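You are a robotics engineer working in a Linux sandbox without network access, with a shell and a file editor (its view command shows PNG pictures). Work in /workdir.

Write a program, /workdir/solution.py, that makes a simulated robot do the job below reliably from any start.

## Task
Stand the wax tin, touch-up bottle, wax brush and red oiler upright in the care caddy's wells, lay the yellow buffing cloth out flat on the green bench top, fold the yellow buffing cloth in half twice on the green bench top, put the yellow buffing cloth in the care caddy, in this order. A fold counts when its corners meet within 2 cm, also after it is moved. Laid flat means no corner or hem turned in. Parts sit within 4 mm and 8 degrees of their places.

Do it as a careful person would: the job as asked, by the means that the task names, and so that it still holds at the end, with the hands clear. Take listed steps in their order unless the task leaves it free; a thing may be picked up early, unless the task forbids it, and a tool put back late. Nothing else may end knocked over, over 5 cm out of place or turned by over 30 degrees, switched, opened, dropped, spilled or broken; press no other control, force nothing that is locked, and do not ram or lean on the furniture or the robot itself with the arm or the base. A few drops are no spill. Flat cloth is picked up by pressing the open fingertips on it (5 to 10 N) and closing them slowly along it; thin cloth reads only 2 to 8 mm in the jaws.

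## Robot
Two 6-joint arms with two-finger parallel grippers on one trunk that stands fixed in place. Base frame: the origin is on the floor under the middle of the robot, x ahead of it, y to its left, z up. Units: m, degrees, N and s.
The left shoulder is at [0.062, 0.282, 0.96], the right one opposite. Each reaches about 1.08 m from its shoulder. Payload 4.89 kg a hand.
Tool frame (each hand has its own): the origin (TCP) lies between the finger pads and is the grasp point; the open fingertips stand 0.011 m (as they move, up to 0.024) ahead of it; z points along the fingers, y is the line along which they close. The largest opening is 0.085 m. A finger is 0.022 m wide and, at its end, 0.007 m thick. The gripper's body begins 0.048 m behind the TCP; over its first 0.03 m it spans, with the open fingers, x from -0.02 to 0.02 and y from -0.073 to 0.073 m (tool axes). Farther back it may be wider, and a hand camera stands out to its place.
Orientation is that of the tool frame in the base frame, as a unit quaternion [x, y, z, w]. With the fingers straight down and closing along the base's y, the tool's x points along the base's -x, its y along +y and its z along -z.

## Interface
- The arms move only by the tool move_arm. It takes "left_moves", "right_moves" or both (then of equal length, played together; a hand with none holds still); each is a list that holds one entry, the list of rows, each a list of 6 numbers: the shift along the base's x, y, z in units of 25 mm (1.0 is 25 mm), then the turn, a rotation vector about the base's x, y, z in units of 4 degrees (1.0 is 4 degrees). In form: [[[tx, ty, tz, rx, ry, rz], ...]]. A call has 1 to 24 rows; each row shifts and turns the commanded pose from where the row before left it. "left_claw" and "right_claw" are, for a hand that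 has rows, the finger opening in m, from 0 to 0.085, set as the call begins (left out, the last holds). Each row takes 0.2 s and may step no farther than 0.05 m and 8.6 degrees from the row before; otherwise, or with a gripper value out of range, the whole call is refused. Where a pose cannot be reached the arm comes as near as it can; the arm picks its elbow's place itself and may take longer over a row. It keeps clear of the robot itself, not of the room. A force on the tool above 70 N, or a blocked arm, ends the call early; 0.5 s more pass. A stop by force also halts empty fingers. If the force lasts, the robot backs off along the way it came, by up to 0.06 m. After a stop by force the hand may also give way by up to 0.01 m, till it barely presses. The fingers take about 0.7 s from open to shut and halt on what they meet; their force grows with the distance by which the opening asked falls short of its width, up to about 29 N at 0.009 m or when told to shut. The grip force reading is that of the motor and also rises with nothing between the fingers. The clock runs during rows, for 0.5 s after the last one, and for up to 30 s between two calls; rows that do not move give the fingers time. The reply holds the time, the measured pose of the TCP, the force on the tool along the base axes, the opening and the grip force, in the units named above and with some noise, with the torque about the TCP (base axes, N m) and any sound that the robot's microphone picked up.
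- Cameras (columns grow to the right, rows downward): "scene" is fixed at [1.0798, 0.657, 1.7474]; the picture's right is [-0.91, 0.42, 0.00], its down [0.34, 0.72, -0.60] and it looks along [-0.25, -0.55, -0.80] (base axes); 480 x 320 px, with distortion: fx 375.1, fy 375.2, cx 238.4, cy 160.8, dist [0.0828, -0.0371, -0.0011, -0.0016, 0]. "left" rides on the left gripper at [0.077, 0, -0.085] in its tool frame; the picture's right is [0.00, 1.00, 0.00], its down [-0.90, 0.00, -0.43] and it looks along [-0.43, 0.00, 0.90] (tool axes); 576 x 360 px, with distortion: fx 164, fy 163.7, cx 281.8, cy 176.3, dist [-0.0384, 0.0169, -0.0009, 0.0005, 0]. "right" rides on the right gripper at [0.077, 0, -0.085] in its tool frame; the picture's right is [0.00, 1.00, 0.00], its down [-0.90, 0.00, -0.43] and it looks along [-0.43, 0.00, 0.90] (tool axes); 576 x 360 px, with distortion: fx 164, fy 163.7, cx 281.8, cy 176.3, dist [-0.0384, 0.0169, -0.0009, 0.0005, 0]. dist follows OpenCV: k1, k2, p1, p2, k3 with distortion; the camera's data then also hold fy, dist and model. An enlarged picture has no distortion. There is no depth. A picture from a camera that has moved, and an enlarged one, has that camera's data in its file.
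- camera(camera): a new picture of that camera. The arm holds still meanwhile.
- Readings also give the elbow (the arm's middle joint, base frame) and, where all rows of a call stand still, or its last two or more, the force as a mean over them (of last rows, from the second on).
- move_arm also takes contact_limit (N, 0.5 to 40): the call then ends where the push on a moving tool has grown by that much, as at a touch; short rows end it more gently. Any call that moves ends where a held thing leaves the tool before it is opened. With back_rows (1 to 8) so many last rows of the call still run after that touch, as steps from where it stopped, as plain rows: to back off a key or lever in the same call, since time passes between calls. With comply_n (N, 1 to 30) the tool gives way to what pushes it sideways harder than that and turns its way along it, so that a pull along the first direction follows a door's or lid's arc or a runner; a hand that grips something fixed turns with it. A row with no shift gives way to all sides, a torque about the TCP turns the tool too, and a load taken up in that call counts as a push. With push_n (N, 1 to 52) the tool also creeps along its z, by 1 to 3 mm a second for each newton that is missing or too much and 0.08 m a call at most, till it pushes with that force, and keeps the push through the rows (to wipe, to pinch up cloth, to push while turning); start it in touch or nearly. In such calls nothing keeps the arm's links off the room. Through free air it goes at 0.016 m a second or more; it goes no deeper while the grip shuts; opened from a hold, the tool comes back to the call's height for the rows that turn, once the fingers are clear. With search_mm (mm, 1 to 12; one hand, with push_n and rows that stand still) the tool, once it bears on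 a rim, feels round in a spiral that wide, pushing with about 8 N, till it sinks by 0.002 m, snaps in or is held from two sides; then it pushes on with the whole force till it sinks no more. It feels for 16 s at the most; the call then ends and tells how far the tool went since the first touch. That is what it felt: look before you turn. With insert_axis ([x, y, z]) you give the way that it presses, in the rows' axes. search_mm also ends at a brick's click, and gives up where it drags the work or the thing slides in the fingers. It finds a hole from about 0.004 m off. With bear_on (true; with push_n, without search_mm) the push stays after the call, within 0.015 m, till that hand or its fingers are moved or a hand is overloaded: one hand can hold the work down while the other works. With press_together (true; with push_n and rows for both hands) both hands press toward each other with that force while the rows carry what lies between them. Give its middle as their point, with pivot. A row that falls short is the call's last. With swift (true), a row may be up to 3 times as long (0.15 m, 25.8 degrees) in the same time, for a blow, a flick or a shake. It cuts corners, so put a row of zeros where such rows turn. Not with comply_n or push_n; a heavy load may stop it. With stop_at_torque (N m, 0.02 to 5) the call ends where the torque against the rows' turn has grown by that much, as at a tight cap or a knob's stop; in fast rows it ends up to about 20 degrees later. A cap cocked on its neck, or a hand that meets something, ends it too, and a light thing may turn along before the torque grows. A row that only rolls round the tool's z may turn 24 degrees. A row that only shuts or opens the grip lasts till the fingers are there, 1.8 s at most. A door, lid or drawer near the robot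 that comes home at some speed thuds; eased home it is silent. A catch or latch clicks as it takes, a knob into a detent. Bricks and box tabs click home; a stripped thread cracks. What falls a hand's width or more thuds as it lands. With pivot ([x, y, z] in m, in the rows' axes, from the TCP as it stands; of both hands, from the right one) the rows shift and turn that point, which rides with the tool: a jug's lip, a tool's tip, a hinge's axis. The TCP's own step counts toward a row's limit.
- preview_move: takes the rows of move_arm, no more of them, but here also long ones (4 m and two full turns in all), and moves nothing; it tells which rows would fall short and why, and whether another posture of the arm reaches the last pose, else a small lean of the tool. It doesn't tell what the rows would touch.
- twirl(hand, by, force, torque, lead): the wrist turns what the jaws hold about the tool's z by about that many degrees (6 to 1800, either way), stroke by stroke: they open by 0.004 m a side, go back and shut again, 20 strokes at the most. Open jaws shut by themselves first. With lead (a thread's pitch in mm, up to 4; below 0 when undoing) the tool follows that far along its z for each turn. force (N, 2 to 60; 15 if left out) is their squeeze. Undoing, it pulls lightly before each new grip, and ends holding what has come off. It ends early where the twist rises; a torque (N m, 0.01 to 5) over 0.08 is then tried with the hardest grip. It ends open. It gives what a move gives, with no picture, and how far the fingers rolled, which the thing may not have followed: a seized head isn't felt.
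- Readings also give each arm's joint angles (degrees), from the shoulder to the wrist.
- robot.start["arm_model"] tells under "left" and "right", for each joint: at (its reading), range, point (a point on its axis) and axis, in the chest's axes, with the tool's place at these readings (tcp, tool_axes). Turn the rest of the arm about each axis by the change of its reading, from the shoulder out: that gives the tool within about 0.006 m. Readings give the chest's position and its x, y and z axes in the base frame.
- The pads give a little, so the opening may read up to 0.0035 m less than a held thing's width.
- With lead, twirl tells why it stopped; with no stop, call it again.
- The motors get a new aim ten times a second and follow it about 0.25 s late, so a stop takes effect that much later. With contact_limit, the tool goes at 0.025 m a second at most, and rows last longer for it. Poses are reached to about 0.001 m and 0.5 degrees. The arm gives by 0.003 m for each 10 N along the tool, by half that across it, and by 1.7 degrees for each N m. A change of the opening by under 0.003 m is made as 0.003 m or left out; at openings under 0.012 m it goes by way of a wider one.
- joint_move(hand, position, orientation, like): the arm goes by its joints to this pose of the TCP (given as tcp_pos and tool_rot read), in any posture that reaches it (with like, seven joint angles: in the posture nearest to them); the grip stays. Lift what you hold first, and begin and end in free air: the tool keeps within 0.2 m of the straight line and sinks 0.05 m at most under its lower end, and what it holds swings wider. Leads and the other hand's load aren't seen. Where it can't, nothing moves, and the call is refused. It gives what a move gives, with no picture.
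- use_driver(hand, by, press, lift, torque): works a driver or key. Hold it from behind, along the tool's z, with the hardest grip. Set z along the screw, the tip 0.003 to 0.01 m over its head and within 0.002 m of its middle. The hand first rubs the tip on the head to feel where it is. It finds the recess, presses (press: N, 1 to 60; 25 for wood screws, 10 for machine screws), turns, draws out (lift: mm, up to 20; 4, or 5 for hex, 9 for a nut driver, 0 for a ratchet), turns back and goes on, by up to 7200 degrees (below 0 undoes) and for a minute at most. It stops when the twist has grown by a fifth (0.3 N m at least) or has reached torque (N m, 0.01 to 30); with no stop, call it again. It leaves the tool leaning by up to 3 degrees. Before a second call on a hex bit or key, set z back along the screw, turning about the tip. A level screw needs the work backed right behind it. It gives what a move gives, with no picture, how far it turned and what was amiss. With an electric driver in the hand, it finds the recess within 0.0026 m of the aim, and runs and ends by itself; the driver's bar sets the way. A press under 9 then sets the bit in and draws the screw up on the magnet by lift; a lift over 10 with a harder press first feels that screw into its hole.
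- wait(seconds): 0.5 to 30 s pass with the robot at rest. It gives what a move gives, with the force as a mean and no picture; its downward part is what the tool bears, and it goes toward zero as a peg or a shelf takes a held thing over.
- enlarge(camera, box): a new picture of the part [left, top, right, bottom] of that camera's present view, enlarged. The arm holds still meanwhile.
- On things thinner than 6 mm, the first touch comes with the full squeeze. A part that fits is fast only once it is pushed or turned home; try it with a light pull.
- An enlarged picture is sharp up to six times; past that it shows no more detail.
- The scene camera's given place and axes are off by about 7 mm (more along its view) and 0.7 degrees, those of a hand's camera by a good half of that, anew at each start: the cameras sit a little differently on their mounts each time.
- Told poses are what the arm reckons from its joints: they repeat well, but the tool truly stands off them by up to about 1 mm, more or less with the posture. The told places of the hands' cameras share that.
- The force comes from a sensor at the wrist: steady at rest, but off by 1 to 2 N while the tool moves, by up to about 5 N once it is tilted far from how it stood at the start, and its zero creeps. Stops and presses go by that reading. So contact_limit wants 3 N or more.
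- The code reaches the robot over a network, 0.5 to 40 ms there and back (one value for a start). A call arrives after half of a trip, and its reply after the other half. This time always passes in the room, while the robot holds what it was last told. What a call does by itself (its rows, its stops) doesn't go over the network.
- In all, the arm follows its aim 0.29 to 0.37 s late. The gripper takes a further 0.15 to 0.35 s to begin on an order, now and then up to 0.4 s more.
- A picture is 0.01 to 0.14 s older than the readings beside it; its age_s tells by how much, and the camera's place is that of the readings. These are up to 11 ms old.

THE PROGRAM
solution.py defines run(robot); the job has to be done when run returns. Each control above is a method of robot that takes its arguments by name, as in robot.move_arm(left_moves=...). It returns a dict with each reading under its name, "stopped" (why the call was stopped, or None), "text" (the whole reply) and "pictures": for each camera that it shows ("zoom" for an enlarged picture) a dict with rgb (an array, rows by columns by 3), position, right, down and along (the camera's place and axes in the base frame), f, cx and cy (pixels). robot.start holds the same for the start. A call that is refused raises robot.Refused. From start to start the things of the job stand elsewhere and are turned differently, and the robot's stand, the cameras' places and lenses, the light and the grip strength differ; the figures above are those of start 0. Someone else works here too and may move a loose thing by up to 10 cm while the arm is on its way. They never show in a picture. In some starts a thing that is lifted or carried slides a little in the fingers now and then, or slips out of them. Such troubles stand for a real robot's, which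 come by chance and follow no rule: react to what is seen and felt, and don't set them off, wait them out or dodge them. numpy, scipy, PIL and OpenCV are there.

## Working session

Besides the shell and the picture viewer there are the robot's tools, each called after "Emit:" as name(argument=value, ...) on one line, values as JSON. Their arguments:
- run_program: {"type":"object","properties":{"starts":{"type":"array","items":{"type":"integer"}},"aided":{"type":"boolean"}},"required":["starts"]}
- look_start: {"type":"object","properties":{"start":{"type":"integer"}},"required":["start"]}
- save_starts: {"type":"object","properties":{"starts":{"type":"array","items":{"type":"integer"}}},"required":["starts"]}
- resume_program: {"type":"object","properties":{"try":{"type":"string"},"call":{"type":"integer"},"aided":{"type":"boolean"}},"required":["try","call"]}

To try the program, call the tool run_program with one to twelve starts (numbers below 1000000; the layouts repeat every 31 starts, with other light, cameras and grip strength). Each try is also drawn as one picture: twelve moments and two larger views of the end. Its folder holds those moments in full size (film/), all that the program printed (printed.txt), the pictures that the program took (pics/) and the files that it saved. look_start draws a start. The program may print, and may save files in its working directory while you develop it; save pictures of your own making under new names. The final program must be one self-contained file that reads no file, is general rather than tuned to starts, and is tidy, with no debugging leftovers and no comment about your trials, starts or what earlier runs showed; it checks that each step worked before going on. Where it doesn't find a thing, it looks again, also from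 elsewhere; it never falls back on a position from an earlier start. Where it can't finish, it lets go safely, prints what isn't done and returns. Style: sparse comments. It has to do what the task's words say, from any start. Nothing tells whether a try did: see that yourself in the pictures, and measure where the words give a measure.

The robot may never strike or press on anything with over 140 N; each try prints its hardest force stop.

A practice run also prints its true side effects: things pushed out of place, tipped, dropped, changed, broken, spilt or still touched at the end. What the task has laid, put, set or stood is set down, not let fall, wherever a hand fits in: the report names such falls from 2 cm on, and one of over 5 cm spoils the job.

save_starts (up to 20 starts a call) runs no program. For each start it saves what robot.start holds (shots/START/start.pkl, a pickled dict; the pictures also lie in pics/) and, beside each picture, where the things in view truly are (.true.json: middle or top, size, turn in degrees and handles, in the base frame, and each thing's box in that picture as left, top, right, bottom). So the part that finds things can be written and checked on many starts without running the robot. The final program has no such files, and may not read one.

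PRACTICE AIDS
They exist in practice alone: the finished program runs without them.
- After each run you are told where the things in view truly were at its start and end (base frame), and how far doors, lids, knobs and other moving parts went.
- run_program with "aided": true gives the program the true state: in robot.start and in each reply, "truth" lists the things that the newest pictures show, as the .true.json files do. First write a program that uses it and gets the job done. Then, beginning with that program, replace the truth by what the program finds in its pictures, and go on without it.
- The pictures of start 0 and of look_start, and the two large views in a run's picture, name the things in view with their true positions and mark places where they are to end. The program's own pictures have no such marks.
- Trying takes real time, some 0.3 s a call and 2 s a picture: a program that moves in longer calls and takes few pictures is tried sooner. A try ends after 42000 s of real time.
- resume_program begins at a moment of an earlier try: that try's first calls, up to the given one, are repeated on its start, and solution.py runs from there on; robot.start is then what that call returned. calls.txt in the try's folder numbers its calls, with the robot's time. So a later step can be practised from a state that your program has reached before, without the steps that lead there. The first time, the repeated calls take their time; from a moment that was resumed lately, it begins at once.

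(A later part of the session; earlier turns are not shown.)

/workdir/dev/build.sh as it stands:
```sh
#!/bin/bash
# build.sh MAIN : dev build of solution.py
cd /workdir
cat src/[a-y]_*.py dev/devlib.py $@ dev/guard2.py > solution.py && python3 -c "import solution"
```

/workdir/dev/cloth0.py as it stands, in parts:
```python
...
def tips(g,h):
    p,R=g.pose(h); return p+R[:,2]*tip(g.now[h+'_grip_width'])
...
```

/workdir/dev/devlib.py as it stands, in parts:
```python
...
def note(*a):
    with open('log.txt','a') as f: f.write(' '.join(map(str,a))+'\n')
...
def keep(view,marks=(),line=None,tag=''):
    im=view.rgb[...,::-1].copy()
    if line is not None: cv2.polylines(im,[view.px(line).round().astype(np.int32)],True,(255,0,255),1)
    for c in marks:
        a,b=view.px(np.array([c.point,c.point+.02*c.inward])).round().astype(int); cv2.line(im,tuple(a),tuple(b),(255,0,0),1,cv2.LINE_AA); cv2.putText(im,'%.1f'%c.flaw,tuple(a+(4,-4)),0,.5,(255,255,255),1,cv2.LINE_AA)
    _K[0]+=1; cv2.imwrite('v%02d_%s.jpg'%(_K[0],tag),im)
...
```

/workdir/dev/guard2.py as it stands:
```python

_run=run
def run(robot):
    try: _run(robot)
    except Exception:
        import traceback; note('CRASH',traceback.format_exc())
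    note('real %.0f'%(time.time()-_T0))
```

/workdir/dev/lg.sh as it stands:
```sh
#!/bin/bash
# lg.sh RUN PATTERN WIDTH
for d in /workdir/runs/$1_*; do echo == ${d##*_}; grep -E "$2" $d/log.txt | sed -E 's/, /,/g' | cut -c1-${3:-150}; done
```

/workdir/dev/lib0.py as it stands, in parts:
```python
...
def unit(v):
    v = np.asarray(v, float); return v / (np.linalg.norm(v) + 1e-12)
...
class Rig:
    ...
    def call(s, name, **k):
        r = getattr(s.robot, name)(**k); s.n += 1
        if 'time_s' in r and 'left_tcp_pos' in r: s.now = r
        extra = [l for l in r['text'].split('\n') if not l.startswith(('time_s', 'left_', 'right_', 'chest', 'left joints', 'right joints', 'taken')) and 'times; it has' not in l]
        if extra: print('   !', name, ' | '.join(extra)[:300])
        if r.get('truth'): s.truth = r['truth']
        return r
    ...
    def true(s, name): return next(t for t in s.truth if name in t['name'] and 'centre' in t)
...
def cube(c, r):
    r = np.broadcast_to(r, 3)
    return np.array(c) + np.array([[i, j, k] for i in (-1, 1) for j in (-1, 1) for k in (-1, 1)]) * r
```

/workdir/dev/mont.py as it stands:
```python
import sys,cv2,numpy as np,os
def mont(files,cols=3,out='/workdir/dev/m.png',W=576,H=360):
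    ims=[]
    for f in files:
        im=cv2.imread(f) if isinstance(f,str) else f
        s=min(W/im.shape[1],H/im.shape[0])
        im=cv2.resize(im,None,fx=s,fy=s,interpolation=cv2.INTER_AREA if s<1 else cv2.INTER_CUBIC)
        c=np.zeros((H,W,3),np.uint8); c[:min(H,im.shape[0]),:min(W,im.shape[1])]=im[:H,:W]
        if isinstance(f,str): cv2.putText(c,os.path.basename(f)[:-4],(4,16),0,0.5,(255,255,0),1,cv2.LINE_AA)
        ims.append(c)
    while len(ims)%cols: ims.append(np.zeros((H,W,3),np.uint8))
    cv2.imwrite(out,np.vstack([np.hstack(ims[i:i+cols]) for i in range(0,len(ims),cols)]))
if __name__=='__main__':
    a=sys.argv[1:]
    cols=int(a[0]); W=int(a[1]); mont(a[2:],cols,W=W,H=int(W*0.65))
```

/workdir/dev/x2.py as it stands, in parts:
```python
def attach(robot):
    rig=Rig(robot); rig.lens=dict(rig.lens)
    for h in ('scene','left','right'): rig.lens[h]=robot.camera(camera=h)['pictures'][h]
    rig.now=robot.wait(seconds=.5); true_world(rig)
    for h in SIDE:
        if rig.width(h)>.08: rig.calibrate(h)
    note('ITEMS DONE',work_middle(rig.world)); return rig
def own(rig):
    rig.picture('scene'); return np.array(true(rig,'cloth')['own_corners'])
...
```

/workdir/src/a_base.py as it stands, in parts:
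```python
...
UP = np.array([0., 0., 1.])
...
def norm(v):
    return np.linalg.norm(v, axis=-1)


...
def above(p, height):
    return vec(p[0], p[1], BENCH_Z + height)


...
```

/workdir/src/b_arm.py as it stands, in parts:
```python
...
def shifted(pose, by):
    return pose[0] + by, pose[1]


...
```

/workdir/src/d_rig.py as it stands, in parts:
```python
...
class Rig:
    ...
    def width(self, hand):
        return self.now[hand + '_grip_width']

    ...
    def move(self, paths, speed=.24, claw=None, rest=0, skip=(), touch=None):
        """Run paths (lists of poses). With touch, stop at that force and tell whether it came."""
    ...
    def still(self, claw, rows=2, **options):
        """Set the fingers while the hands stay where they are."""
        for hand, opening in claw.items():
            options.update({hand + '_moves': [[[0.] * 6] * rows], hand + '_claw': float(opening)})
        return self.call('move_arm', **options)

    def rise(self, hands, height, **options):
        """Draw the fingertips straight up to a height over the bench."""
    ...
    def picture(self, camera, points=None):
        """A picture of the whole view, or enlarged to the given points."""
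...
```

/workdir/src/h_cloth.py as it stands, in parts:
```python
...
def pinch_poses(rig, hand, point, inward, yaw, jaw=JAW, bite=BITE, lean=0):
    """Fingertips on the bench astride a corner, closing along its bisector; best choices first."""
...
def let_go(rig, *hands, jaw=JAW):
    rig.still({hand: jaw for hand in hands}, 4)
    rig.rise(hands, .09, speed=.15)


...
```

View /workdir/dev/m.png

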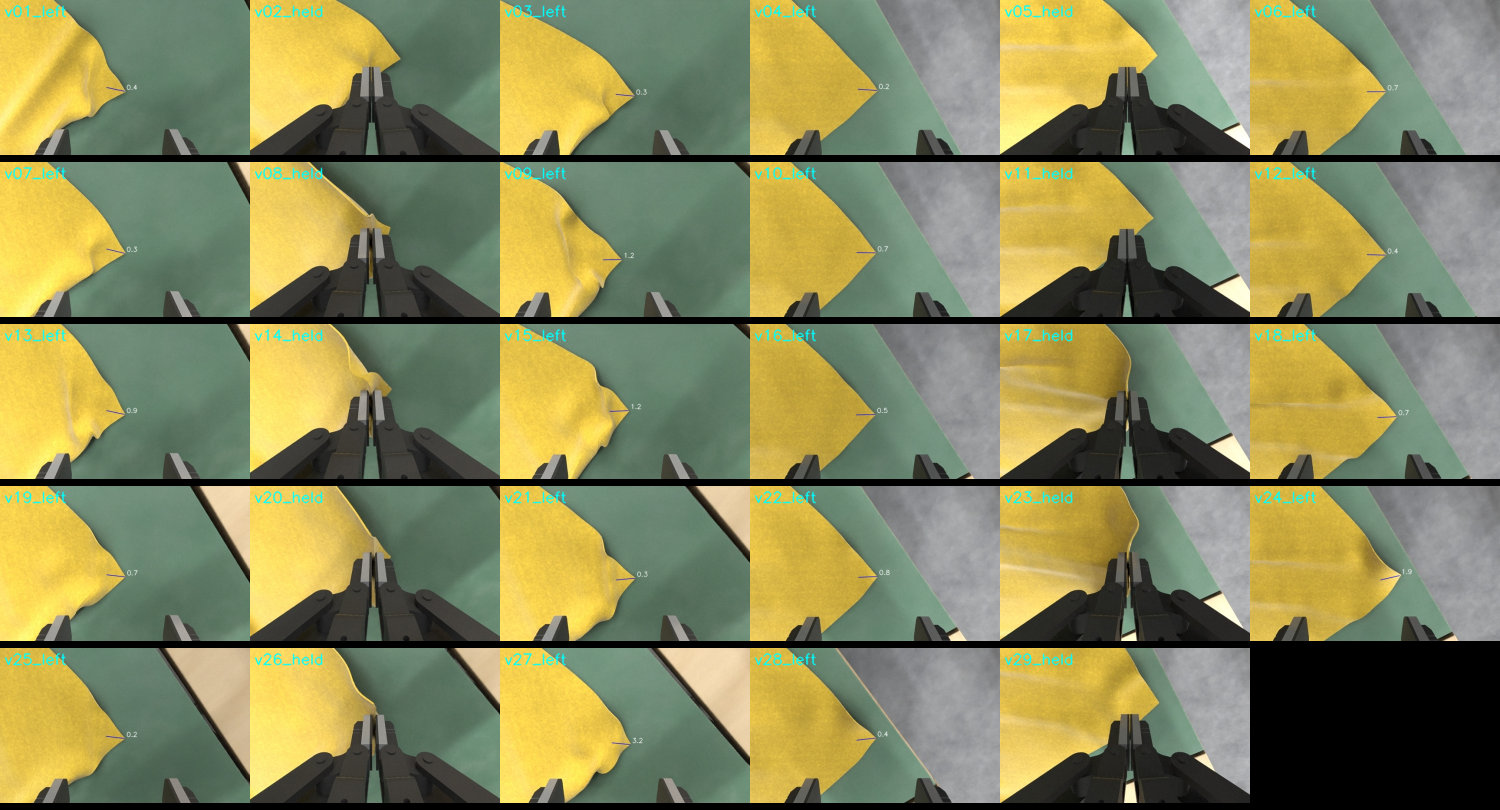

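```bash
cd /workdir; python3 dev/mont.py 8 200 runs/012_start*/v*survey.jpg; ls runs/012_start*/v*survey.jpg | sed 's/runs.012_start//' | tr '\n' ' '; bash dev/lg.sh 012 "ROUND|taut|hangs|TROUBLE" 110
```

```text
33/v01_survey.jpg 33/v03_survey.jpg 33/v11_survey.jpg 33/v14_survey.jpg 38/v01_survey.jpg 38/v04_survey.jpg 38/v07_survey.jpg 38/v11_survey.jpg 40/v01_survey.jpg 40/v08_survey.jpg 40/v12_survey.jpg 40/v18_survey.jpg 42/v01_survey.jpg 42/v04_survey.jpg 42/v09_survey.jpg 42/v12_survey.jpg 47/v01_survey.jpg 47/v04_survey.jpg 47/v09_survey.jpg 47/v12_survey.jpg 55/v01_survey.jpg 55/v05_survey.jpg 55/v08_survey.jpg 55/v11_survey.jpg == start33
ROUND 0 area 0.19 flaws [1.7,3.3,4.3,5.9,6.8] pairs [] call 57
TROUBLE the cloth is not in the left hand
ROUND 1 area 0.20 flaws [0.9,3.2,3.6,3.8,4.5] pairs [11.2] call 71
   hangs 0.404
   taut 0.408
   taut 0.297
ROUND 2 area 0.53 flaws [3.3,3.4,7.0,7.5] pairs [11.2,11.7,11.9] call 150
   hangs 0.290
   taut 0.292
== start38
ROUND 0 area 0.21 flaws [3.2,5.1,5.9,6.5,6.7] pairs [] call 47
   hangs 0.328
   taut 0.361
ROUND 1 area 0.59 flaws [0.7,4.0,4.1,5.7,9.5] pairs [5.6,5.7,15.3] call 80
TROUBLE the cloth is not in the left hand
ROUND 2 area 0.19 flaws [1.2,2.9,3.2,5.4,5.5] pairs [8.0,10.2,10.9] call 104
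   hangs 0.397
TROUBLE stopped in row 2 (right hand): the held thing left the tool; the commanded pose is now the measured on
== start40
ROUND 0 area 0.23 flaws [3.8,4.3,4.7,5.7,7.3] pairs [12.3,12.7,13.7] call 46
   hangs 0.439
   taut 0.436
   taut 0.278
ROUND 1 area 0.50 flaws [2.1,4.2,6.1,6.2,8.4] pairs [7.7,8.9,9.3] call 117
   hangs 0.436
   taut 0.452
   taut 0.298
ROUND 2 area 1.06 flaws [1.4,4.2] pairs [] call 165
   hangs 0.419
   taut 0.432
   taut 0.285
== start42
ROUND 0 area 0.23 flaws [5.2,5.2,6.3,8.0,10.2] pairs [] call 52
   hangs 0.212
   taut 0.343
TROUBLE the cloth is not in the right hand
ROUND 1 area 0.51 flaws [2.1,6.2,7.3,7.5,7.5] pairs [11.9,16.9,17.1] call 86
   hangs 0.416
TROUBLE stopped in row 2 (left hand): the held thing left the tool; the commanded pose is now the measured one
ROUND 2 area 0.34 flaws [1.4,3.8,4.0,4.5,5.9] pairs [8.6,12.0,12.0] call 134
   hangs 0.353
   taut 0.364
== start47
ROUND 0 area 0.21 flaws [2.2,2.3,2.5,3.5,5.3] pairs [8.1,8.8,10.1] call 63
   hangs 0.289
   taut 0.309
ROUND 1 area 0.37 flaws [2.3,2.5,2.5,2.8,4.1] pairs [6.7,7.1,8.1] call 96
   hangs 0.415
   taut 0.397
   taut 0.316
ROUND 2 area 0.94 flaws [0.4,1.7,3.5,3.7,4.2] pairs [3.0,4.6,6.4] call 151
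TROUBLE the cloth is not in the right hand
== start55
ROUND 0 area 0.21 flaws [2.1,4.0,4.4,4.9,6.1] pairs [10.4,11.9,13.2] call 47
   hangs 0.364
   taut 0.380
TROUBLE stopped in row 1 (left hand): the held thing left the tool; the commanded pose is now the measured one
ROUND 1 area 0.26 flaws [0.3,3.5,4.4,7.4,10.4] pairs [6.5,11.5,13.9] call 95
   hangs 0.337
   taut 0.333
ROUND 2 area 0.60 flaws [1.7,2.7,3.5,4.6,5.5] pairs [6.2,7.4,8.5] call 128
   hangs 0.339
   taut 0.343
```

View /workdir/dev/m.png

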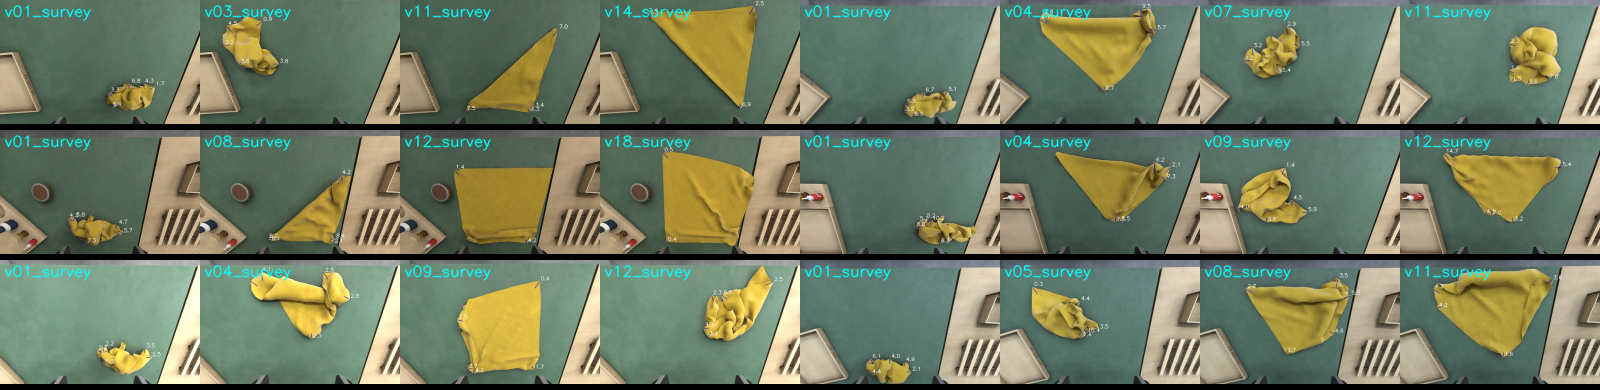

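```bash
cd /workdir; tail -3 runs/012_start33/calls.txt | cut -c1-150; grep -E "corner right" runs/012_start*/log.txt | sed -E 's/.*start([0-9]+).log.txt: +corner right/\1/' | cut -c1-100; tail -4 runs/012_start33/log.txt | cut -c1-200
sed -n '1,/^def trial/p' dev/x2.py | sed '$d' > dev/att.py
cat > dev/x3.py <<'E'
def show(rig,tag):
    C=own(rig); note(tag,((C-(0,0,.74))*1000).round().astype(int).tolist(),true(rig,'cloth')['lies_open'])
    return C
def run(robot):
    rig=attach(robot); h='left'; C=show(rig,'start')
    i,j=min([(0,2),(1,3)],key=lambda p:norm(C[p[0]]-C[p[1]])); apex=above((C[i]+C[j])/2,0); inward=unit((C.mean(0)-apex)*(1,1,0))
    def look():
        rig.rise([h],.12); keep(rig.picture(h,cube(apex+.05*inward,.1,.1,0)),tag='apex')
    for force,start,go in ((2,.04,.05),(2,.11,-.05),(6,.04,.05),(6,.11,-.05)):
        pose=pinch_poses(rig,h,apex,inward,0,.01,start)[0]
        rig.move({h:[shifted(pose,.06*UP),shifted(pose,.012*UP)]},claw={h:0}); rig.move({h:[shifted(pose,-.005*UP)]},touch=3)
        rig.still({h:0},2,push_n=force); z=rig.tips(h)[2]
        rig.call('move_arm',left_moves=[[[*(inward*go/.025/8),0,0,0]]*8],push_n=force); note('  z',z,rig.tips(h)[2],rig.now['left_wrist_force'])
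        look(); show(rig,'drag %s %s'%(force,go))
    for jaw,over,force in ((.05,.015,5),(.05,-.002,7)):
        C=own(rig); apex=above((C[i]+C[j])/2,0)
        pose=pinch_poses(rig,h,apex,inward,0,jaw,jaw/2+over)[0]
        rig.move({h:[shifted(pose,.06*UP),shifted(pose,.012*UP)]},claw={h:jaw}); rig.move({h:[shifted(pose,-.005*UP)]},touch=4)
        rig.still({h:jaw},1,push_n=force); rig.still({h:0},3,push_n=force); w=rig.width(h); P=rig.pose(h)
        rig.move({h:[shifted(P,.06*UP)]}); show(rig,'pinch %s %s w %s'%(jaw,over,w)); keep(rig.picture(h,cube(rig.tips(h),.05,.05,.03)),tag='held')
        rig.move({h:[shifted(P,.006*UP)]},speed=.1); let_go(rig,h,jaw=jaw); look(); show(rig,'  after')
E
bash dev/build.sh dev/att.py dev/x3.py
```

```text
181 282.8 s move_arm
182 285.6 s move_arm
183 285.6 s enlarge
33 [0.713 0.058] az 74 angle 57 flaw 4.3 true 0 off [-3.  2. 10.]
33 [0.704 0.051] az 51 angle 51 flaw 3.6 true 0 off [ 0. -1. -1.]
33 [0.75  0.012] az 82 angle 61 flaw 2.8 true 2 off [-3.  0.  7.]
38 [0.773 0.038] az 91 angle 122 flaw 3.3 true 3 off [-1. 16. -1.]
38 [ 0.621 -0.063] az 39 angle 88 flaw 2.1 true 3 off [29. 11. -1.]
38 [0.678 0.024] az 54 angle 90 flaw 0.2 true 0 off [-3.  1.  5.]
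40 [0.673 0.143] az 92 angle 45 flaw 6.0 true 3 off [-2. -1.  9.]
40 [0.745 0.093] az 94 angle 98 flaw 2.5 true 2 off [-9. 19. 41.]
40 [0.755 0.127] az 99 angle 101 flaw 1.1 true 3 off [-1. -1.  6.]
42 [0.79  0.052] az 79 angle 85 flaw 0.2 true 2 off [ 0. -1. -1.]
42 [0.648 0.101] az 83 angle 55 flaw 6.1 true 2 off [ 9. 13.  3.]
42 [0.844 0.026] az 115 angle 93 flaw 0.5 true 0 off [-52.   3.   3.]
47 [0.845 0.045] az 80 angle 93 flaw 1.0 true 3 off [ 0.  0. -1.]
47 [0.759 0.036] az 145 angle 100 flaw 3.0 true 0 off [-18.  -1.  -1.]
47 [0.759 0.029] az 149 angle 112 flaw 3.5 true 0 off [-45. -23.  -1.]
47 [0.638 0.232] az -37 angle 96 flaw 0.5 true 2 off [-1. -0. -0.]
55 [0.706 0.1  ] az 72 angle 85 flaw 1.0 true 1 off [ 2. -1. -1.]
55 [0.776 0.114] az 62 angle 96 flaw 0.4 true 0 off [ 1. -2. -1.]
55 [0.697 0.132] az 38 angle 82 flaw 1.4 true 3 off [53. 14. -1.]
    raise Trouble('the cloth does not lie flat')
<run_path>.Trouble: the cloth does not lie flat

real 635
```

Emit:
resume_program(try="012_start33", call=182, aided=true)

```text
start 33: the program ran to its end; ended at 346 s after 64 calls; force stops 0; side effects: none; picture: runs/014_start33/film.png
truly, at the start (base frame, m): care caddy middle [0.898, -0.289, 0.753], turned -176.0 degrees; small wax tin middle [0.77, 0.172, 0.76], turned -16.0 degrees; touch-up bottle middle [0.805, 0.313, 0.783], turned 62.0 degrees; wax brush middle [0.696, 0.331, 0.782], turned 71.0 degrees; red oiler middle [0.745, 0.038, 0.782], turned -161.0 degrees; yellow buffing cloth middle [0.931, 0.253, 0.764], its own corners [[0.882, 0.244, 0.741], [0.97, 0.16, 0.741], [0.882, 0.232, 0.783], [0.891, 0.342, 0.741]], 15% lying open; green bench top top [0.97, -0.075, 0.74], turned -90.0 degrees; care caddy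 top [0.895, -0.251, 0.746], turned -176.0 degrees; model drawer middle [0.754, 0.595, 0.765], turned -93.0 degrees; bed slat middle [0.94, 0.538, 0.753], turned -90.0 degrees; bed slat middle [0.94, 0.579, 0.753], turned -90.0 degrees; model drawer middle [0.754, 0.725, 0.765], turned -88.0 degrees; bed slat middle [0.94, 0.62, 0.753], turned -90.0 degrees; slat rest middle [0.94, 0.64, 0.745], turned -90.0 degrees
truly, at the end (base frame, m): care caddy middle [0.898, -0.289, 0.753], turned -176.0 degrees; small wax tin middle [0.98, -0.394, 0.766], turned -46.0 degrees; touch-up bottle middle [0.913, -0.398, 0.789], turned 62.0 degrees; wax brush middle [0.86, -0.402, 0.788], turned 31.0 degrees; red oiler middle [0.814, -0.405, 0.788], turned -161.0 degrees; yellow buffing cloth middle [0.711, 0.264, 0.736], its own corners [[0.926, 0.354, 0.744], [0.673, 0.3, 0.741], [0.645, 0.104, 0.628], [0.679, 0.319, 0.741]], 31% lying open; green bench top top [0.97, -0.075, 0.74], turned -90.0 degrees; care caddy top [0.895, -0.251, 0.746], turned -176.0 degrees; model drawer middle [0.754, 0.595, 0.765], turned -93.0 degrees; bed slat middle [0.94, 0.538, 0.753], turned -90.0 degrees; bed slat middle [0.94, 0.579, 0.753], turned -90.0 degrees; bed slat middle [0.94, 0.62, 0.753], turned -90.0 degrees
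```

```bash
cd /workdir; bash dev/lg.sh 014 . 190; python3 dev/mont.py 4 330 runs/014_start33/v*.jpg
```

```text
== start33
mount left [-0.5  4.9 -4.   0.   0.   4.9] 0.19
mount right [ 4.4  0.5  4.3  0.   0.  -0.7] 0.22
ITEMS DONE [0.84       0.12844733 0.74      ]
start [[991,319,1],[673,290,1],[675,-27,1],[679,290,16]] 0.51
  z 0.7421167164903153 0.7422167164903153 [-0.3,-0.2,1.1]
drag 2 0.05 [[990,320,1],[700,267,1],[676,-29,1],[709,263,14]] 0.47
  z 0.7428166691169265 0.7430166691169265 [0.4,-0.6,1.1]
drag 2 -0.05 [[969,337,1],[662,305,1],[661,-10,1],[669,298,11]] 0.49
  z 0.7425167639395729 0.7426168587618397 [-1.4,1.4,5.4]
drag 6 0.05 [[968,340,1],[697,274,1],[658,-9,1],[706,267,10]] 0.39
  z 0.7424167164626614 0.7423169060862557 [1.3,-1.5,4.9]
drag 6 -0.05 [[968,340,1],[662,307,1],[658,-8,1],[674,299,6]] 0.49
pinch 0.05 0.015 w 0.004 [[938,362,1],[689,275,30],[625,36,-38],[691,283,53]] 0.38
  after [[938,362,1],[682,281,1],[641,34,-40],[685,287,3]] 0.4
pinch 0.05 -0.002 w 0.0048 [[926,354,5],[702,266,44],[632,154,-117],[701,271,59]] 0.25
  after [[926,354,4],[673,300,1],[645,104,-112],[679,319,1]] 0.31
real 837
```

View /workdir/dev/m.png

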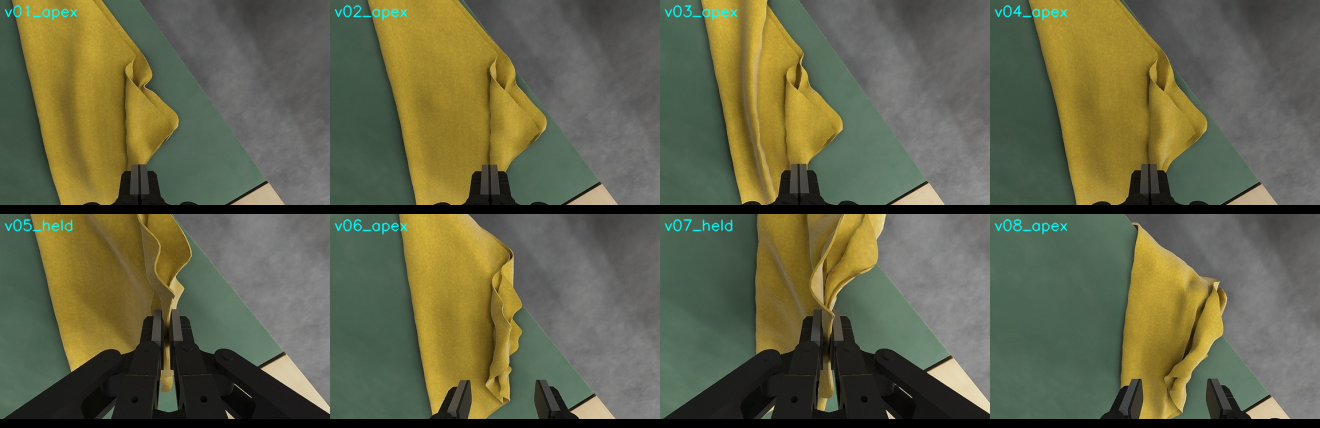

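```bash
cd /workdir
cat dev/lib1.py; cat dev/olditems.py | tail -60; grep -n "" runs/012_start40/calls.txt | head -12
```

```text
LIMITS = vec([-170, 170], [-95, 112], [2, 164], [-66, 273], [10, 170], [-175, 175])
def tip(opening): return 0.024 - 0.057 + np.sqrt(0.057 ** 2 - (opening / 2 - 0.006) ** 2)
def reachable(hand, p, R, bend=14.):
    q = joints(hand, p, R)
    return q is not None and q[2] > bend and bool(np.all((q > LIMITS[:, 0] + 6) & (q < LIMITS[:, 1] - 6)))
def hand_balls(opening):
    y, t, b = opening / 2, tip(opening), []
    for s in (-1, 1):
        for x in (-1, 1):
            b += [(x * .0075, s * (y + .0035), t - .0035, .0035), (x * .008, s * (y + .022), t - .053, .011)]
            b += [(x * .004, s * (y + .007), t - d, .008) for d in (.013, .025, .037)]
        b += [(0, s * (.035 + y * .6), -.045, .016), (0, s * .058, -.07, .018)]
    b += [(0, 0, -.075, .03), (0, 0, -.12, .04), (0, 0, -.18, .04), (0, 0, -.25, .05), (.082, 0, -.096, .021), (-.042, 0, -.097, .026)]
    return np.array(b)
def arm_balls(hand, p, R, opening):
    b = hand_balls(opening); b[:, :3] = p + b[:, :3] @ R.T
    q = joints(hand, p, R); s = -SIDE[hand]
    out, n = heading(s * q[0]), heading(s * (q[0] + 90))
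    elbow = vec(.06, -s * .42, .96) + .425 * (np.sin(np.radians(q[1])) * out + np.cos(np.radians(q[1])) * UP)
    wrist = elbow + .392 * (np.sin(np.radians(q[1] + q[2])) * out + np.cos(np.radians(q[1] + q[2])) * UP)
    more = [(*(elbow + k * (wrist - elbow)), .045) for k in (.4, .6, .8)] + [(*(wrist + k * n), .048) for k in (-.02, .06, .14)]
    return np.vstack([b, more, (*elbow, .07)])

ITEMS = {
    'wax tin': dict(r=.028, h=.041, tips=(.025,), well=-.0747),
    'touch-up bottle': dict(r=.018, h=.086, tips=(.030, .042), well=-.0075),
    'wax brush': dict(r=.013, h=.083, tips=(.027, .044), well=.0451),
    'red oiler': dict(r=.011, h=.084, tips=(.027, .036), well=.0911),
}
CADDY = vec(.112, .15); RIM_Z = BENCH_Z + .026; FLOOR_Z = BENCH_Z + .006
def in_caddy(caddy, u, w, z): return vec(caddy[0], caddy[1], z) + u * heading(caddy[2]) + w * heading(caddy[2] + 90)

class World:
    def __init__(s): s.posts = {}; s.heap = np.zeros((0, 4))
    def clearance(s, balls, skip=None):
        P, r = balls[:, :3], balls[:, 3]
        def solid(flat, top):
            up = P[:, 2:3] - top
            return (np.where((flat > 0) & (up > 0), np.hypot(flat, up), np.maximum(flat, up)) - r[:, None]).min(initial=1.)
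        posts = np.array([(*p[:2], ITEMS[n]['r'], p[2] + ITEMS[n]['h']) for n, p in s.posts.items() if n != skip] + list(s.heap)).reshape(-1, 4)
        things = solid(np.linalg.norm(P[:, None, :2] - posts[:, :2], axis=2) - posts[:, 2], posts[:, 3])
        d = P - in_caddy(s.caddy, 0, 0, 0)
        flat = np.max(np.abs(np.c_[d @ heading(s.caddy[2]), d @ heading(s.caddy[2] + 90)]) - CADDY, axis=1)[:, None]
        low = r < .01
        caddy = solid(flat, RIM_Z - .008 * low[:, None])
        walls = min((P[:, 1] - r - s.right_edge + .03).min(), (s.back_edge - P[:, 0] - r).min(), (P[:, 2] - r - BENCH_Z + .02 * low).min())
        return min(things, caddy, walls)

def grip_pose(name, foot, yaw, lean, tips):
    R = tool(yaw, lean)
    rise = tips + .011 * np.sin(np.radians(abs(lean)))
    pad = foot + UP * (rise + .012 * np.cos(np.radians(lean)))
    return pad - R[:, 2] * (tip(2 * ITEMS[name]['r']) - .012), R

def grip_options(W, hand, name, foot, lean, tips, gap):
    out = []
    for yaw in range(-210, 211, 10):
        p, R = grip_pose(name, foot, yaw, lean, tips)
        if not (reachable(hand, p, R) and reachable(hand, p + UP * .08, R)): continue
        q = joints(hand, p, R)
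        if abs(-SIDE[hand] * q[0] - yaw) > 165: continue
        c = min(W.clearance(arm_balls(hand, p + UP * z, R, min(2 * ITEMS[name]['r'] + gap, .085)), name) for z in (0, .02))
        if c > .003: out.append((60 * max(0, .02 - c) + abs(q[5]) / 600 + max(0, 30 - q[2]) / 40, yaw, c))
    return sorted(out)

def plan_carry(W, hand, name, src, dst):
    best = None
    for lean in (0, 8, -8, 15, -15, 22, -22, 28, -28):
        for k, tips in enumerate(ITEMS[name]['tips']):
            base = abs(lean) / 22 + .3 * k
            if best and base >= best[0]: continue
            a = grip_options(W, hand, name, src, lean, tips, .028)
            b = a and grip_options(W, hand, name, dst, lean, tips, .008)
            if b:
                c, ya, yb = min((x[0] + y[0] + abs(x[1] - y[1]) / 600, x[1], y[1]) for x in a for y in b)
                if not best or base + c < best[0]: best = (base + c, lean, tips, ya, yb)
    return best


_OLD='import numpy as np, time, pickle, cv2\nfrom scipy.spatial.transform import Rotation as Rot\n\nBENCH_Z = 0.74\nUP = np.array([0., 0., 1.])\nDOWN_R = np.diag([-1., 1., -1.])\nSIDE = {\'left\': 1, \'right\': -1}\nOTHER = {\'left\': \'right\', \'right\': \'left\'}\ndef vec(*a): return np.array(a, float)\ndef unit(v):\n    v = np.asarray(v, float); return v / (np.linalg.norm(v) + 1e-12)\ndef heading(deg): return vec(np.cos(np.radians(deg)), np.sin(np.radians(deg)), 0)\ndef azimuth(v): return float(np.degrees(np.arctan2(v[1], v[0])))\ndef wrap(a, period=360.): return (a + period / 2) % period - period / 2\ndef turn(axis, deg): return Rot.from_rotvec(unit(axis) * np.radians(deg)).as_matrix()\ndef tool(yaw=0., lean=0., toward=None):\n    toward = yaw if toward is None else toward\n    return turn(heading(toward - 90), lean) @ turn(UP, yaw) @ DOWN_R\n\ndef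 joints(hand, p, R):\n    m = vec(1, -SIDE[hand], 1)\n    z, x = R[:, 2] * m, R[:, 0] * m\n    w = np.asarray(p) * m - 0.2421 * z - vec(0.06, -0.42, 0.96)\n    r = np.hypot(w[0], w[1])\n    if r < 0.15: return None\n    q1 = azimuth(w) - np.degrees(np.arcsin(0.134 / r))\n    out, n = heading(q1), heading(q1 + 90)\n    a = unit(np.cross(z, n))\n    w = w - 0.1 * a\n    u, h = w @ out, w[2]\n    c = (u * u + h * h - 0.425 ** 2 - 0.392 ** 2) / (2 * 0.425 * 0.392)\n    if abs(c) > 1: return None\n    q3 = np.arccos(c)\n    q2 = np.arctan2(u, h) - np.arctan2(0.392 * np.sin(q3), 0.425 + 0.392 * c)\n    q4 = np.degrees(q2 + q3 + np.arctan2(a[2], a @ out))\n    q5 = np.degrees(np.arccos(np.clip(z @ n, -1, 1)))\n    q6 = np.degrees(np.arctan2(np.cross(-a, x) @ z, -a @ x))\n    return vec(q1, np.degrees(q2), np.degrees(q3), q4, q5, q6)\n\n_LOG = []\ndef print(*a):\n    with open(\'log.txt\', \'a\') as f: f.write(\' \'.join(map(str, a)) + \'\\n\')\nclass View:\n    def __init__(s, d):\n        s.rgb = d[\'rgb\']; s.pos = np.array(d[\'position\'], float)\n        s.R = np.array([d[\'right\'], d[\'down\'], d[\'along\']], float)\n        s.K = np.array([[d[\'f\'], 0, d[\'cx\']], [0, d.get(\'fy\', d[\'f\']), d[\'cy\']], [0, 0, 1.]])\n        s.dist = np.array(d.get(\'dist\', np.zeros(5)), float)\n    def px(s, P):\n        P = np.asarray(P, float); c = (P.reshape(-1, 3) - s.pos) @ s.R.T\n        uv = cv2.projectPoints(c, np.zeros(3), np.zeros(3), s.K, s.dist)[0]\n        return uv.reshape(P.shape[:-1] + (2,))\n    def ray(s, uv):\n        uv = np.asarray(uv, float)\n        n = cv2.undistortPoints(uv.reshape(-1, 1, 2), s.K, s.dist).reshape(-1, 2)\n        return (np.c_[n, np.ones(len(n))] @ s.R).reshape(uv.shape[:-1] + (3,))\n    def on(s, uv, z):\n        d = s.ray(uv); return s.pos +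 d * ((z - s.pos[2]) / d[..., 2:3])\n\nclass Rig:\n    def __init__(s, robot):\n        s.robot = robot; s.now = robot.start; s.truth = robot.start.get(\'truth\'); s.n = 0\n        s.lens = {k: dict(v) for k, v in robot.start.get(\'pictures\', {}).items()}\n    def pose(s, h): return np.array(s.now[h + \'_tcp_pos\']), Rot.from_quat(s.now[h + \'_tool_rot\']).as_matrix()\n    def call(s, name, **k):\n        r = getattr(s.robot, name)(**k); s.n += 1\n        if \'time_s\' in r and \'left_tcp_pos\' in r: s.now = r\n        extra = [l.replace(\'the force on the tool changed by as much as was asked; the commanded pose now lies on the row\\\'s line, as far along as the tool got\',\'touch\') for l in r[\'text\'].split(\'\\n\') if not l.startswith((\'time_s\', \'left_\', \'right_\', \'chest\', \'left joints\', \'right joints\', \'taken\', \'stops so far\')) and \'times; it has\' not in l]\n        if extra: print(\'   !\', name, \' | \'.join(extra)[:300])\n        if r.get(\'truth\'): s.truth = r[\'truth\']\n        return r\n    def go(s, goals, speed=0.2, spin=40., claw=None, rest=0, **opt):\n        paths = {h: [s.pose(h)] + (list(g) if isinstance(g, list) else [g]) for h, g in goals.items()}\n        rows = {h: [] for h in paths}\n        for i in range(max(map(len, paths.values())) - 1):\n            legs = {}\n            for h, path in paths.items():\n                (p0, R0), (p1, R1) = path[min(i, len(path) - 1)], path[min(i + 1, len(path) - 1)]\n                legs[h] = np.asarray(p1) - p0, np.degrees(Rot.from_matrix(R1 @ R0.T).as_rotvec())\n            n = max(1, *(int(np.ceil(max(np.linalg.norm(d) / speed, np.linalg.norm(w) / spin) / 0.2 - 1e-6)) for d, w in legs.values()))\n            for h, (d, w) in legs.items():\n                rows[h] += [np.r_[d / 0.025 / n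, w / 4 / n].tolist()] * n\n        for h in rows: rows[h] += [[0.] * 6] * rest\n        total = len(next(iter(rows.values())))\n        for i in range(0, total, 24):\n            k = {h + \'_moves\': [r[i:i + 24]] for h, r in rows.items()}\n            for h, c in (claw or {}).items(): k[h + \'_claw\'] = float(c)\n            r = s.call(\'move_arm\', **k, **opt)\n            if r[\'stopped\']: break\n        return r\n    def hold(s, h, claw, rows=5, **opt):\n        return s.call(\'move_arm\', **{h + \'_moves\': [[[0.] * 6] * rows], h + \'_claw\': float(claw)}, **opt)\n    def cam(s, c): return View(s.call(\'camera\', camera=c)[\'pictures\'][c])\n    def zoom(s, c, pts, view=None):\n        v = view or s.cam(c); uv = v.px(np.asarray(pts, float)); H, W = v.rgb.shape[:2]\n        lo, hi = np.maximum(uv.min(0), 0), np.minimum(uv.max(0), [W, H])\n        return View(s.call(\'enlarge\', camera=c, box=[int(lo[0]), int(lo[1]), int(np.ceil(hi[0])), int(np.ceil(hi[1]))])[\'pictures\'][\'zoom\'])\n    def true(s, name): return next(t for t in s.truth if name in t[\'name\'] and \'centre\' in t)\n    def show(s, tag=\'\'):\n        r = s.now\n        print(f"[{s.n}] t={r[\'time_s\']} {tag}", *[f"{h[0]}:{r[h+\'_tcp_pos\']} F={r[h+\'_wrist_force\']} w={r[h+\'_grip_width\']} g={r[h+\'_finger_force\']}" for h in SIDE])\n    def cloth(s):\n        t = s.true(\'cloth\'); print(\'   cloth\', t[\'own_corners\'], t[\'lies_open\'], \'top\', t[\'top_z\'], {k: v for k, v in t.items() if k not in (\'name\', \'own_corners\', \'lies_open\', \'top_z\', \'box\', \'corners\')}); return np.array(t[\'own_corners\'])\ndef cube(c, r):\n    r = np.broadcast_to(r, 3)\n    return np.array(c) + np.array([[i, j, k] for i in (-1, 1) for j in (-1, 1) for k in (-1, 1)]) * r\n\nLIMITS = vec([-170, 170], [-95, 112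], [2, 164], [-66, 273], [10, 170], [-175, 175])\ndef tip(opening): return 0.024 - 0.057 + np.sqrt(0.057 ** 2 - (opening / 2 - 0.006) ** 2)\ndef reachable(hand, p, R, bend=14.):\n    q = joints(hand, p, R)\n    return q is not None and q[2] > bend and bool(np.all((q > LIMITS[:, 0] + 6) & (q < LIMITS[:, 1] - 6)))\ndef hand_balls(opening):\n    y, t, b = opening / 2, tip(opening), []\n    for s in (-1, 1):\n        for x in (-1, 1):\n            b += [(x * .0075, s * (y + .0035), t - .0035, .0035), (x * .008, s * (y + .022), t - .053, .011)]\n            b += [(x * .004, s * (y + .007), t - d, .008) for d in (.013, .025, .037)]\n        b += [(0, s * (.035 + y * .6), -.045, .016), (0, s * .058, -.07, .018)]\n    b += [(0, 0, -.075, .03), (0, 0, -.12, .04), (0, 0, -.18, .04), (0, 0, -.25, .05), (.082, 0, -.096, .021), (-.042, 0, -.097, .026)]\n    return np.array(b)\ndef arm_balls(hand, p, R, opening):\n    b = hand_balls(opening); b[:, :3] = p + b[:, :3] @ R.T\n    q = joints(hand, p, R); s = -SIDE[hand]\n    out, n = heading(s * q[0]), heading(s * (q[0] + 90))\n    elbow = vec(.06, -s * .42, .96) + .425 * (np.sin(np.radians(q[1])) * out + np.cos(np.radians(q[1])) * UP)\n    wrist = elbow + .392 * (np.sin(np.radians(q[1] + q[2])) * out + np.cos(np.radians(q[1] + q[2])) * UP)\n    more = [(*(elbow + k * (wrist - elbow)), .045) for k in (.4, .6, .8)] + [(*(wrist + k * n), .048) for k in (-.02, .06, .14)]\n    return np.vstack([b, more, (*elbow, .07)])\n\nITEMS = {\n    \'wax tin\': dict(r=.028, h=.041, tips=(.025,), well=-.0747),\n    \'touch-up bottle\': dict(r=.018, h=.086, tips=(.030, .042), well=-.0075),\n    \'wax brush\': dict(r=.013, h=.083, tips=(.027, .044), well=.0451),\n    \'red oiler\': dict(r=.011, h=.084, tips=(.027, .036), well=.0911),\n}\nCADDY = vec(.112, .15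); RIM_Z = BENCH_Z + .026; FLOOR_Z = BENCH_Z + .006\ndef in_caddy(caddy, u, w, z): return vec(caddy[0], caddy[1], z) + u * heading(caddy[2]) + w * heading(caddy[2] + 90)\n\nclass World:\n    def __init__(s): s.posts = {}; s.heap = np.zeros((0, 4))\n    def clearance(s, balls, skip=None):\n        P, r = balls[:, :3], balls[:, 3]\n        def solid(flat, top):\n            up = P[:, 2:3] - top\n            return (np.where((flat > 0) & (up > 0), np.hypot(flat, up), np.maximum(flat, up)) - r[:, None]).min(initial=1.)\n        posts = np.array([(*p[:2], ITEMS[n][\'r\'], p[2] + ITEMS[n][\'h\']) for n, p in s.posts.items() if n != skip] + list(s.heap)).reshape(-1, 4)\n        things = solid(np.linalg.norm(P[:, None, :2] - posts[:, :2], axis=2) - posts[:, 2], posts[:, 3])\n        d = P - in_caddy(s.caddy, 0, 0, 0)\n        flat = np.max(np.abs(np.c_[d @ heading(s.caddy[2]), d @ heading(s.caddy[2] + 90)]) - CADDY, axis=1)[:, None]\n        low = r < .01\n        caddy = solid(flat, RIM_Z - .008 * low[:, None])\n        walls = min((P[:, 1] - r - s.right_edge + .03).min(), (s.back_edge - P[:, 0] - r).min(), (P[:, 2] - r - BENCH_Z + .02 * low).min())\n        return min(things, caddy, walls)\n\ndef grip_pose(name, foot, yaw, lean, tips):\n    R = tool(yaw, lean)\n    rise = tips + .011 * np.sin(np.radians(abs(lean)))\n    pad = foot + UP * (rise + .012 * np.cos(np.radians(lean)))\n    return pad - R[:, 2] * (tip(2 * ITEMS[name][\'r\']) - .012), R\n\ndef grip_options(W, hand, name, foot, lean, tips, gap):\n    out = []\n    for yaw in range(-210, 211, 10):\n        p, R = grip_pose(name, foot, yaw, lean, tips)\n        if not (reachable(hand, p, R) and reachable(hand, p + UP * .08, R)): continue\n        q = joints(hand, p, R)\n        if abs(-SIDE[hand] * q[0] - yaw) > 165: continue\n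        c = min(W.clearance(arm_balls(hand, p + UP * z, R, min(2 * ITEMS[name][\'r\'] + gap, .085)), name) for z in (0, .02))\n        if c > .003: out.append((60 * max(0, .02 - c) + abs(q[5]) / 600 + max(0, 30 - q[2]) / 40, yaw, c))\n    return sorted(out)\n\ndef plan_carry(W, hand, name, src, dst):\n    best = None\n    for lean in (0, 8, -8, 15, -15, 22, -22, 28, -28):\n        for k, tips in enumerate(ITEMS[name][\'tips\']):\n            base = abs(lean) / 22 + .3 * k\n            if best and base >= best[0]: continue\n            a = grip_options(W, hand, name, src, lean, tips, .028)\n            b = a and grip_options(W, hand, name, dst, lean, tips, .008)\n            if b:\n                c, ya, yb = min((x[0] + y[0] + abs(x[1] - y[1]) / 600, x[1], y[1]) for x in a for y in b)\n                if not best or base + c < best[0]: best = (base + c, lean, tips, ya, yb)\n    return best\n\ndef world(T):\n    W=World(); f=lambda n,k=\'centre\': next(t for t in T if n in t[\'name\'] and k in t)\n    c=f(\'caddy\'); W.caddy=(*c[\'centre\'][:2],c[\'yaw\']); b=f(\'bench\',\'top\'); W.right_edge=b[\'top\'][1]-.51; W.back_edge=b[\'top\'][0]+.315\n    for n in ITEMS: W.posts[n]=vec(*f(n)[\'centre\'][:2],f(n)[\'foot_top_z\'][0])\n    c=f(\'cloth\')[\'centre\']; W.heap=np.array([(c[0],c[1]+d,.05,.81) for d in (-.06,0,.06)])\n    return W\nPARK={\'left\':(vec(.45,.55,1.05),tool(0)),\'right\':(vec(.55,-.3,1.05),tool(0))}\ndef yaws(p0,p1,ya,yb,lean,n=4):\n    return [(p0+(p1-p0)*k/n,tool(ya+(yb-ya)*k/n,lean)) for k in range(1,n+1)]\ndef carry(g,W,h,n,dst,plan):\n    _,lean,tips,ya,yb=plan; d=2*ITEMS[n][\'r\']\n    p,R=grip_pose(n,W.posts[n],ya,lean,tips); q,Q=grip_pose(n,dst,yb,lean,tips)\n    p0,R0=g.pose(h); y0=azimuth(R0[:,1])-90\n    g.go({h:yaws(p0,p+UP*.11,wrap(y0),ya,lean)},speed=.24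,spin=42,claw={h:min(.085,d+.028)})\n    g.cam(\'scene\'); W.posts[n]=world(g.truth).posts[n]; p,R=grip_pose(n,W.posts[n],ya,lean,tips)\n    g.go({h:[(p+UP*.11,R),(p,R)]})\n    g.hold(h,0,2); g.show(\'grip \'+n)\n    if g.now[h+\'_grip_width\']<.005:\n        g.go({h:(p+UP*.11,R)},claw={h:.085}); g.cam(\'scene\'); W.posts[n]=world(g.truth).posts[n]\n        return carry(g,W,h,n,dst,plan_carry(W,h,n,W.posts[n],dst))\n    g.go({h:[(p+UP*.1,R)]+yaws(p+UP*.1,q+UP*.1,ya,yb,lean)+[(q+UP*.03,Q)]}); g.show()\n    r=g.go({h:(q-UP*.003,Q)},contact_limit=5); g.show(\'down %.4f\'%(g.pose(h)[0][2]-q[2]))\n    if g.pose(h)[0][2]-q[2]>.008:\n        g.call(\'move_arm\',**{h+\'_moves\':[[[0.]*6]*5]},push_n=8,search_mm=5,insert_axis=[0,0,-1]); g.show(\'search %s\'%(g.pose(h)[0]-q).round(4))\n    g.hold(h,min(.085,d+.01),2)\n    g.go({h:(q+UP*.1,Q)})\n    W.posts[n]=dst\ndef items(g):\n    g.go({\'left\':PARK[\'left\']},speed=.24); g.cam(\'scene\')\n    W=world(g.truth)\n    for n,it in ITEMS.items():\n        g.cam(\'scene\'); W=world(g.truth)\n        dst=in_caddy(W.caddy,it[\'well\'],.11,FLOOR_Z)\n        p=plan_carry(W,\'right\',n,W.posts[n],dst)\n        if not p:\n            mid=max((vec(x,y,.74) for x in (.66,.72) for y in (-.05,0,.05,.1,.15,.2)),key=lambda m:W.clearance(np.array([[*(m+UP*.03),.0]]))+min(np.linalg.norm(m-v) for v in W.posts.values()))\n            g.go({\'right\':PARK[\'right\']})\n            carry(g,W,\'left\',n,mid,plan_carry(W,\'left\',n,W.posts[n],mid)); g.go({\'left\':PARK[\'left\']})\n            p=plan_carry(W,\'right\',n,W.posts[n],dst)\n        if p: carry(g,W,\'right\',n,dst,p)\n    p0,R0=g.pose(\'right\')\n    g.go({\'right\':yaws(p0,PARK[\'right\'][0],wrap(azimuth(R0[:,1])-90),0,0)})\n    g.cam(\'scene\')\n    return W\ndef lean_for(h,p,toward,extra=0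):\n    for lean in range(0,50,3):\n        if reachable(h,p,tool(toward,lean)): return lean\n'
def old_items(robot):
    G={}; exec(_OLD,G); G["print"]=lambda *a:0; g=G["Rig"](robot); G["items"](g); return g
1:1 0.1 s enlarge
2:2 0.4 s enlarge
3:3 2.5 s move_arm
4:4 2.5 s camera
5:5 2.6 s camera
6:6 6.6 s move_arm
7:7 6.6 s camera
8:8 9.0 s move_arm
9:9 11.4 s move_arm
10:10 13.8 s move_arm
11:11 21.1 s move_arm
12:12 23.0 s move_arm
```

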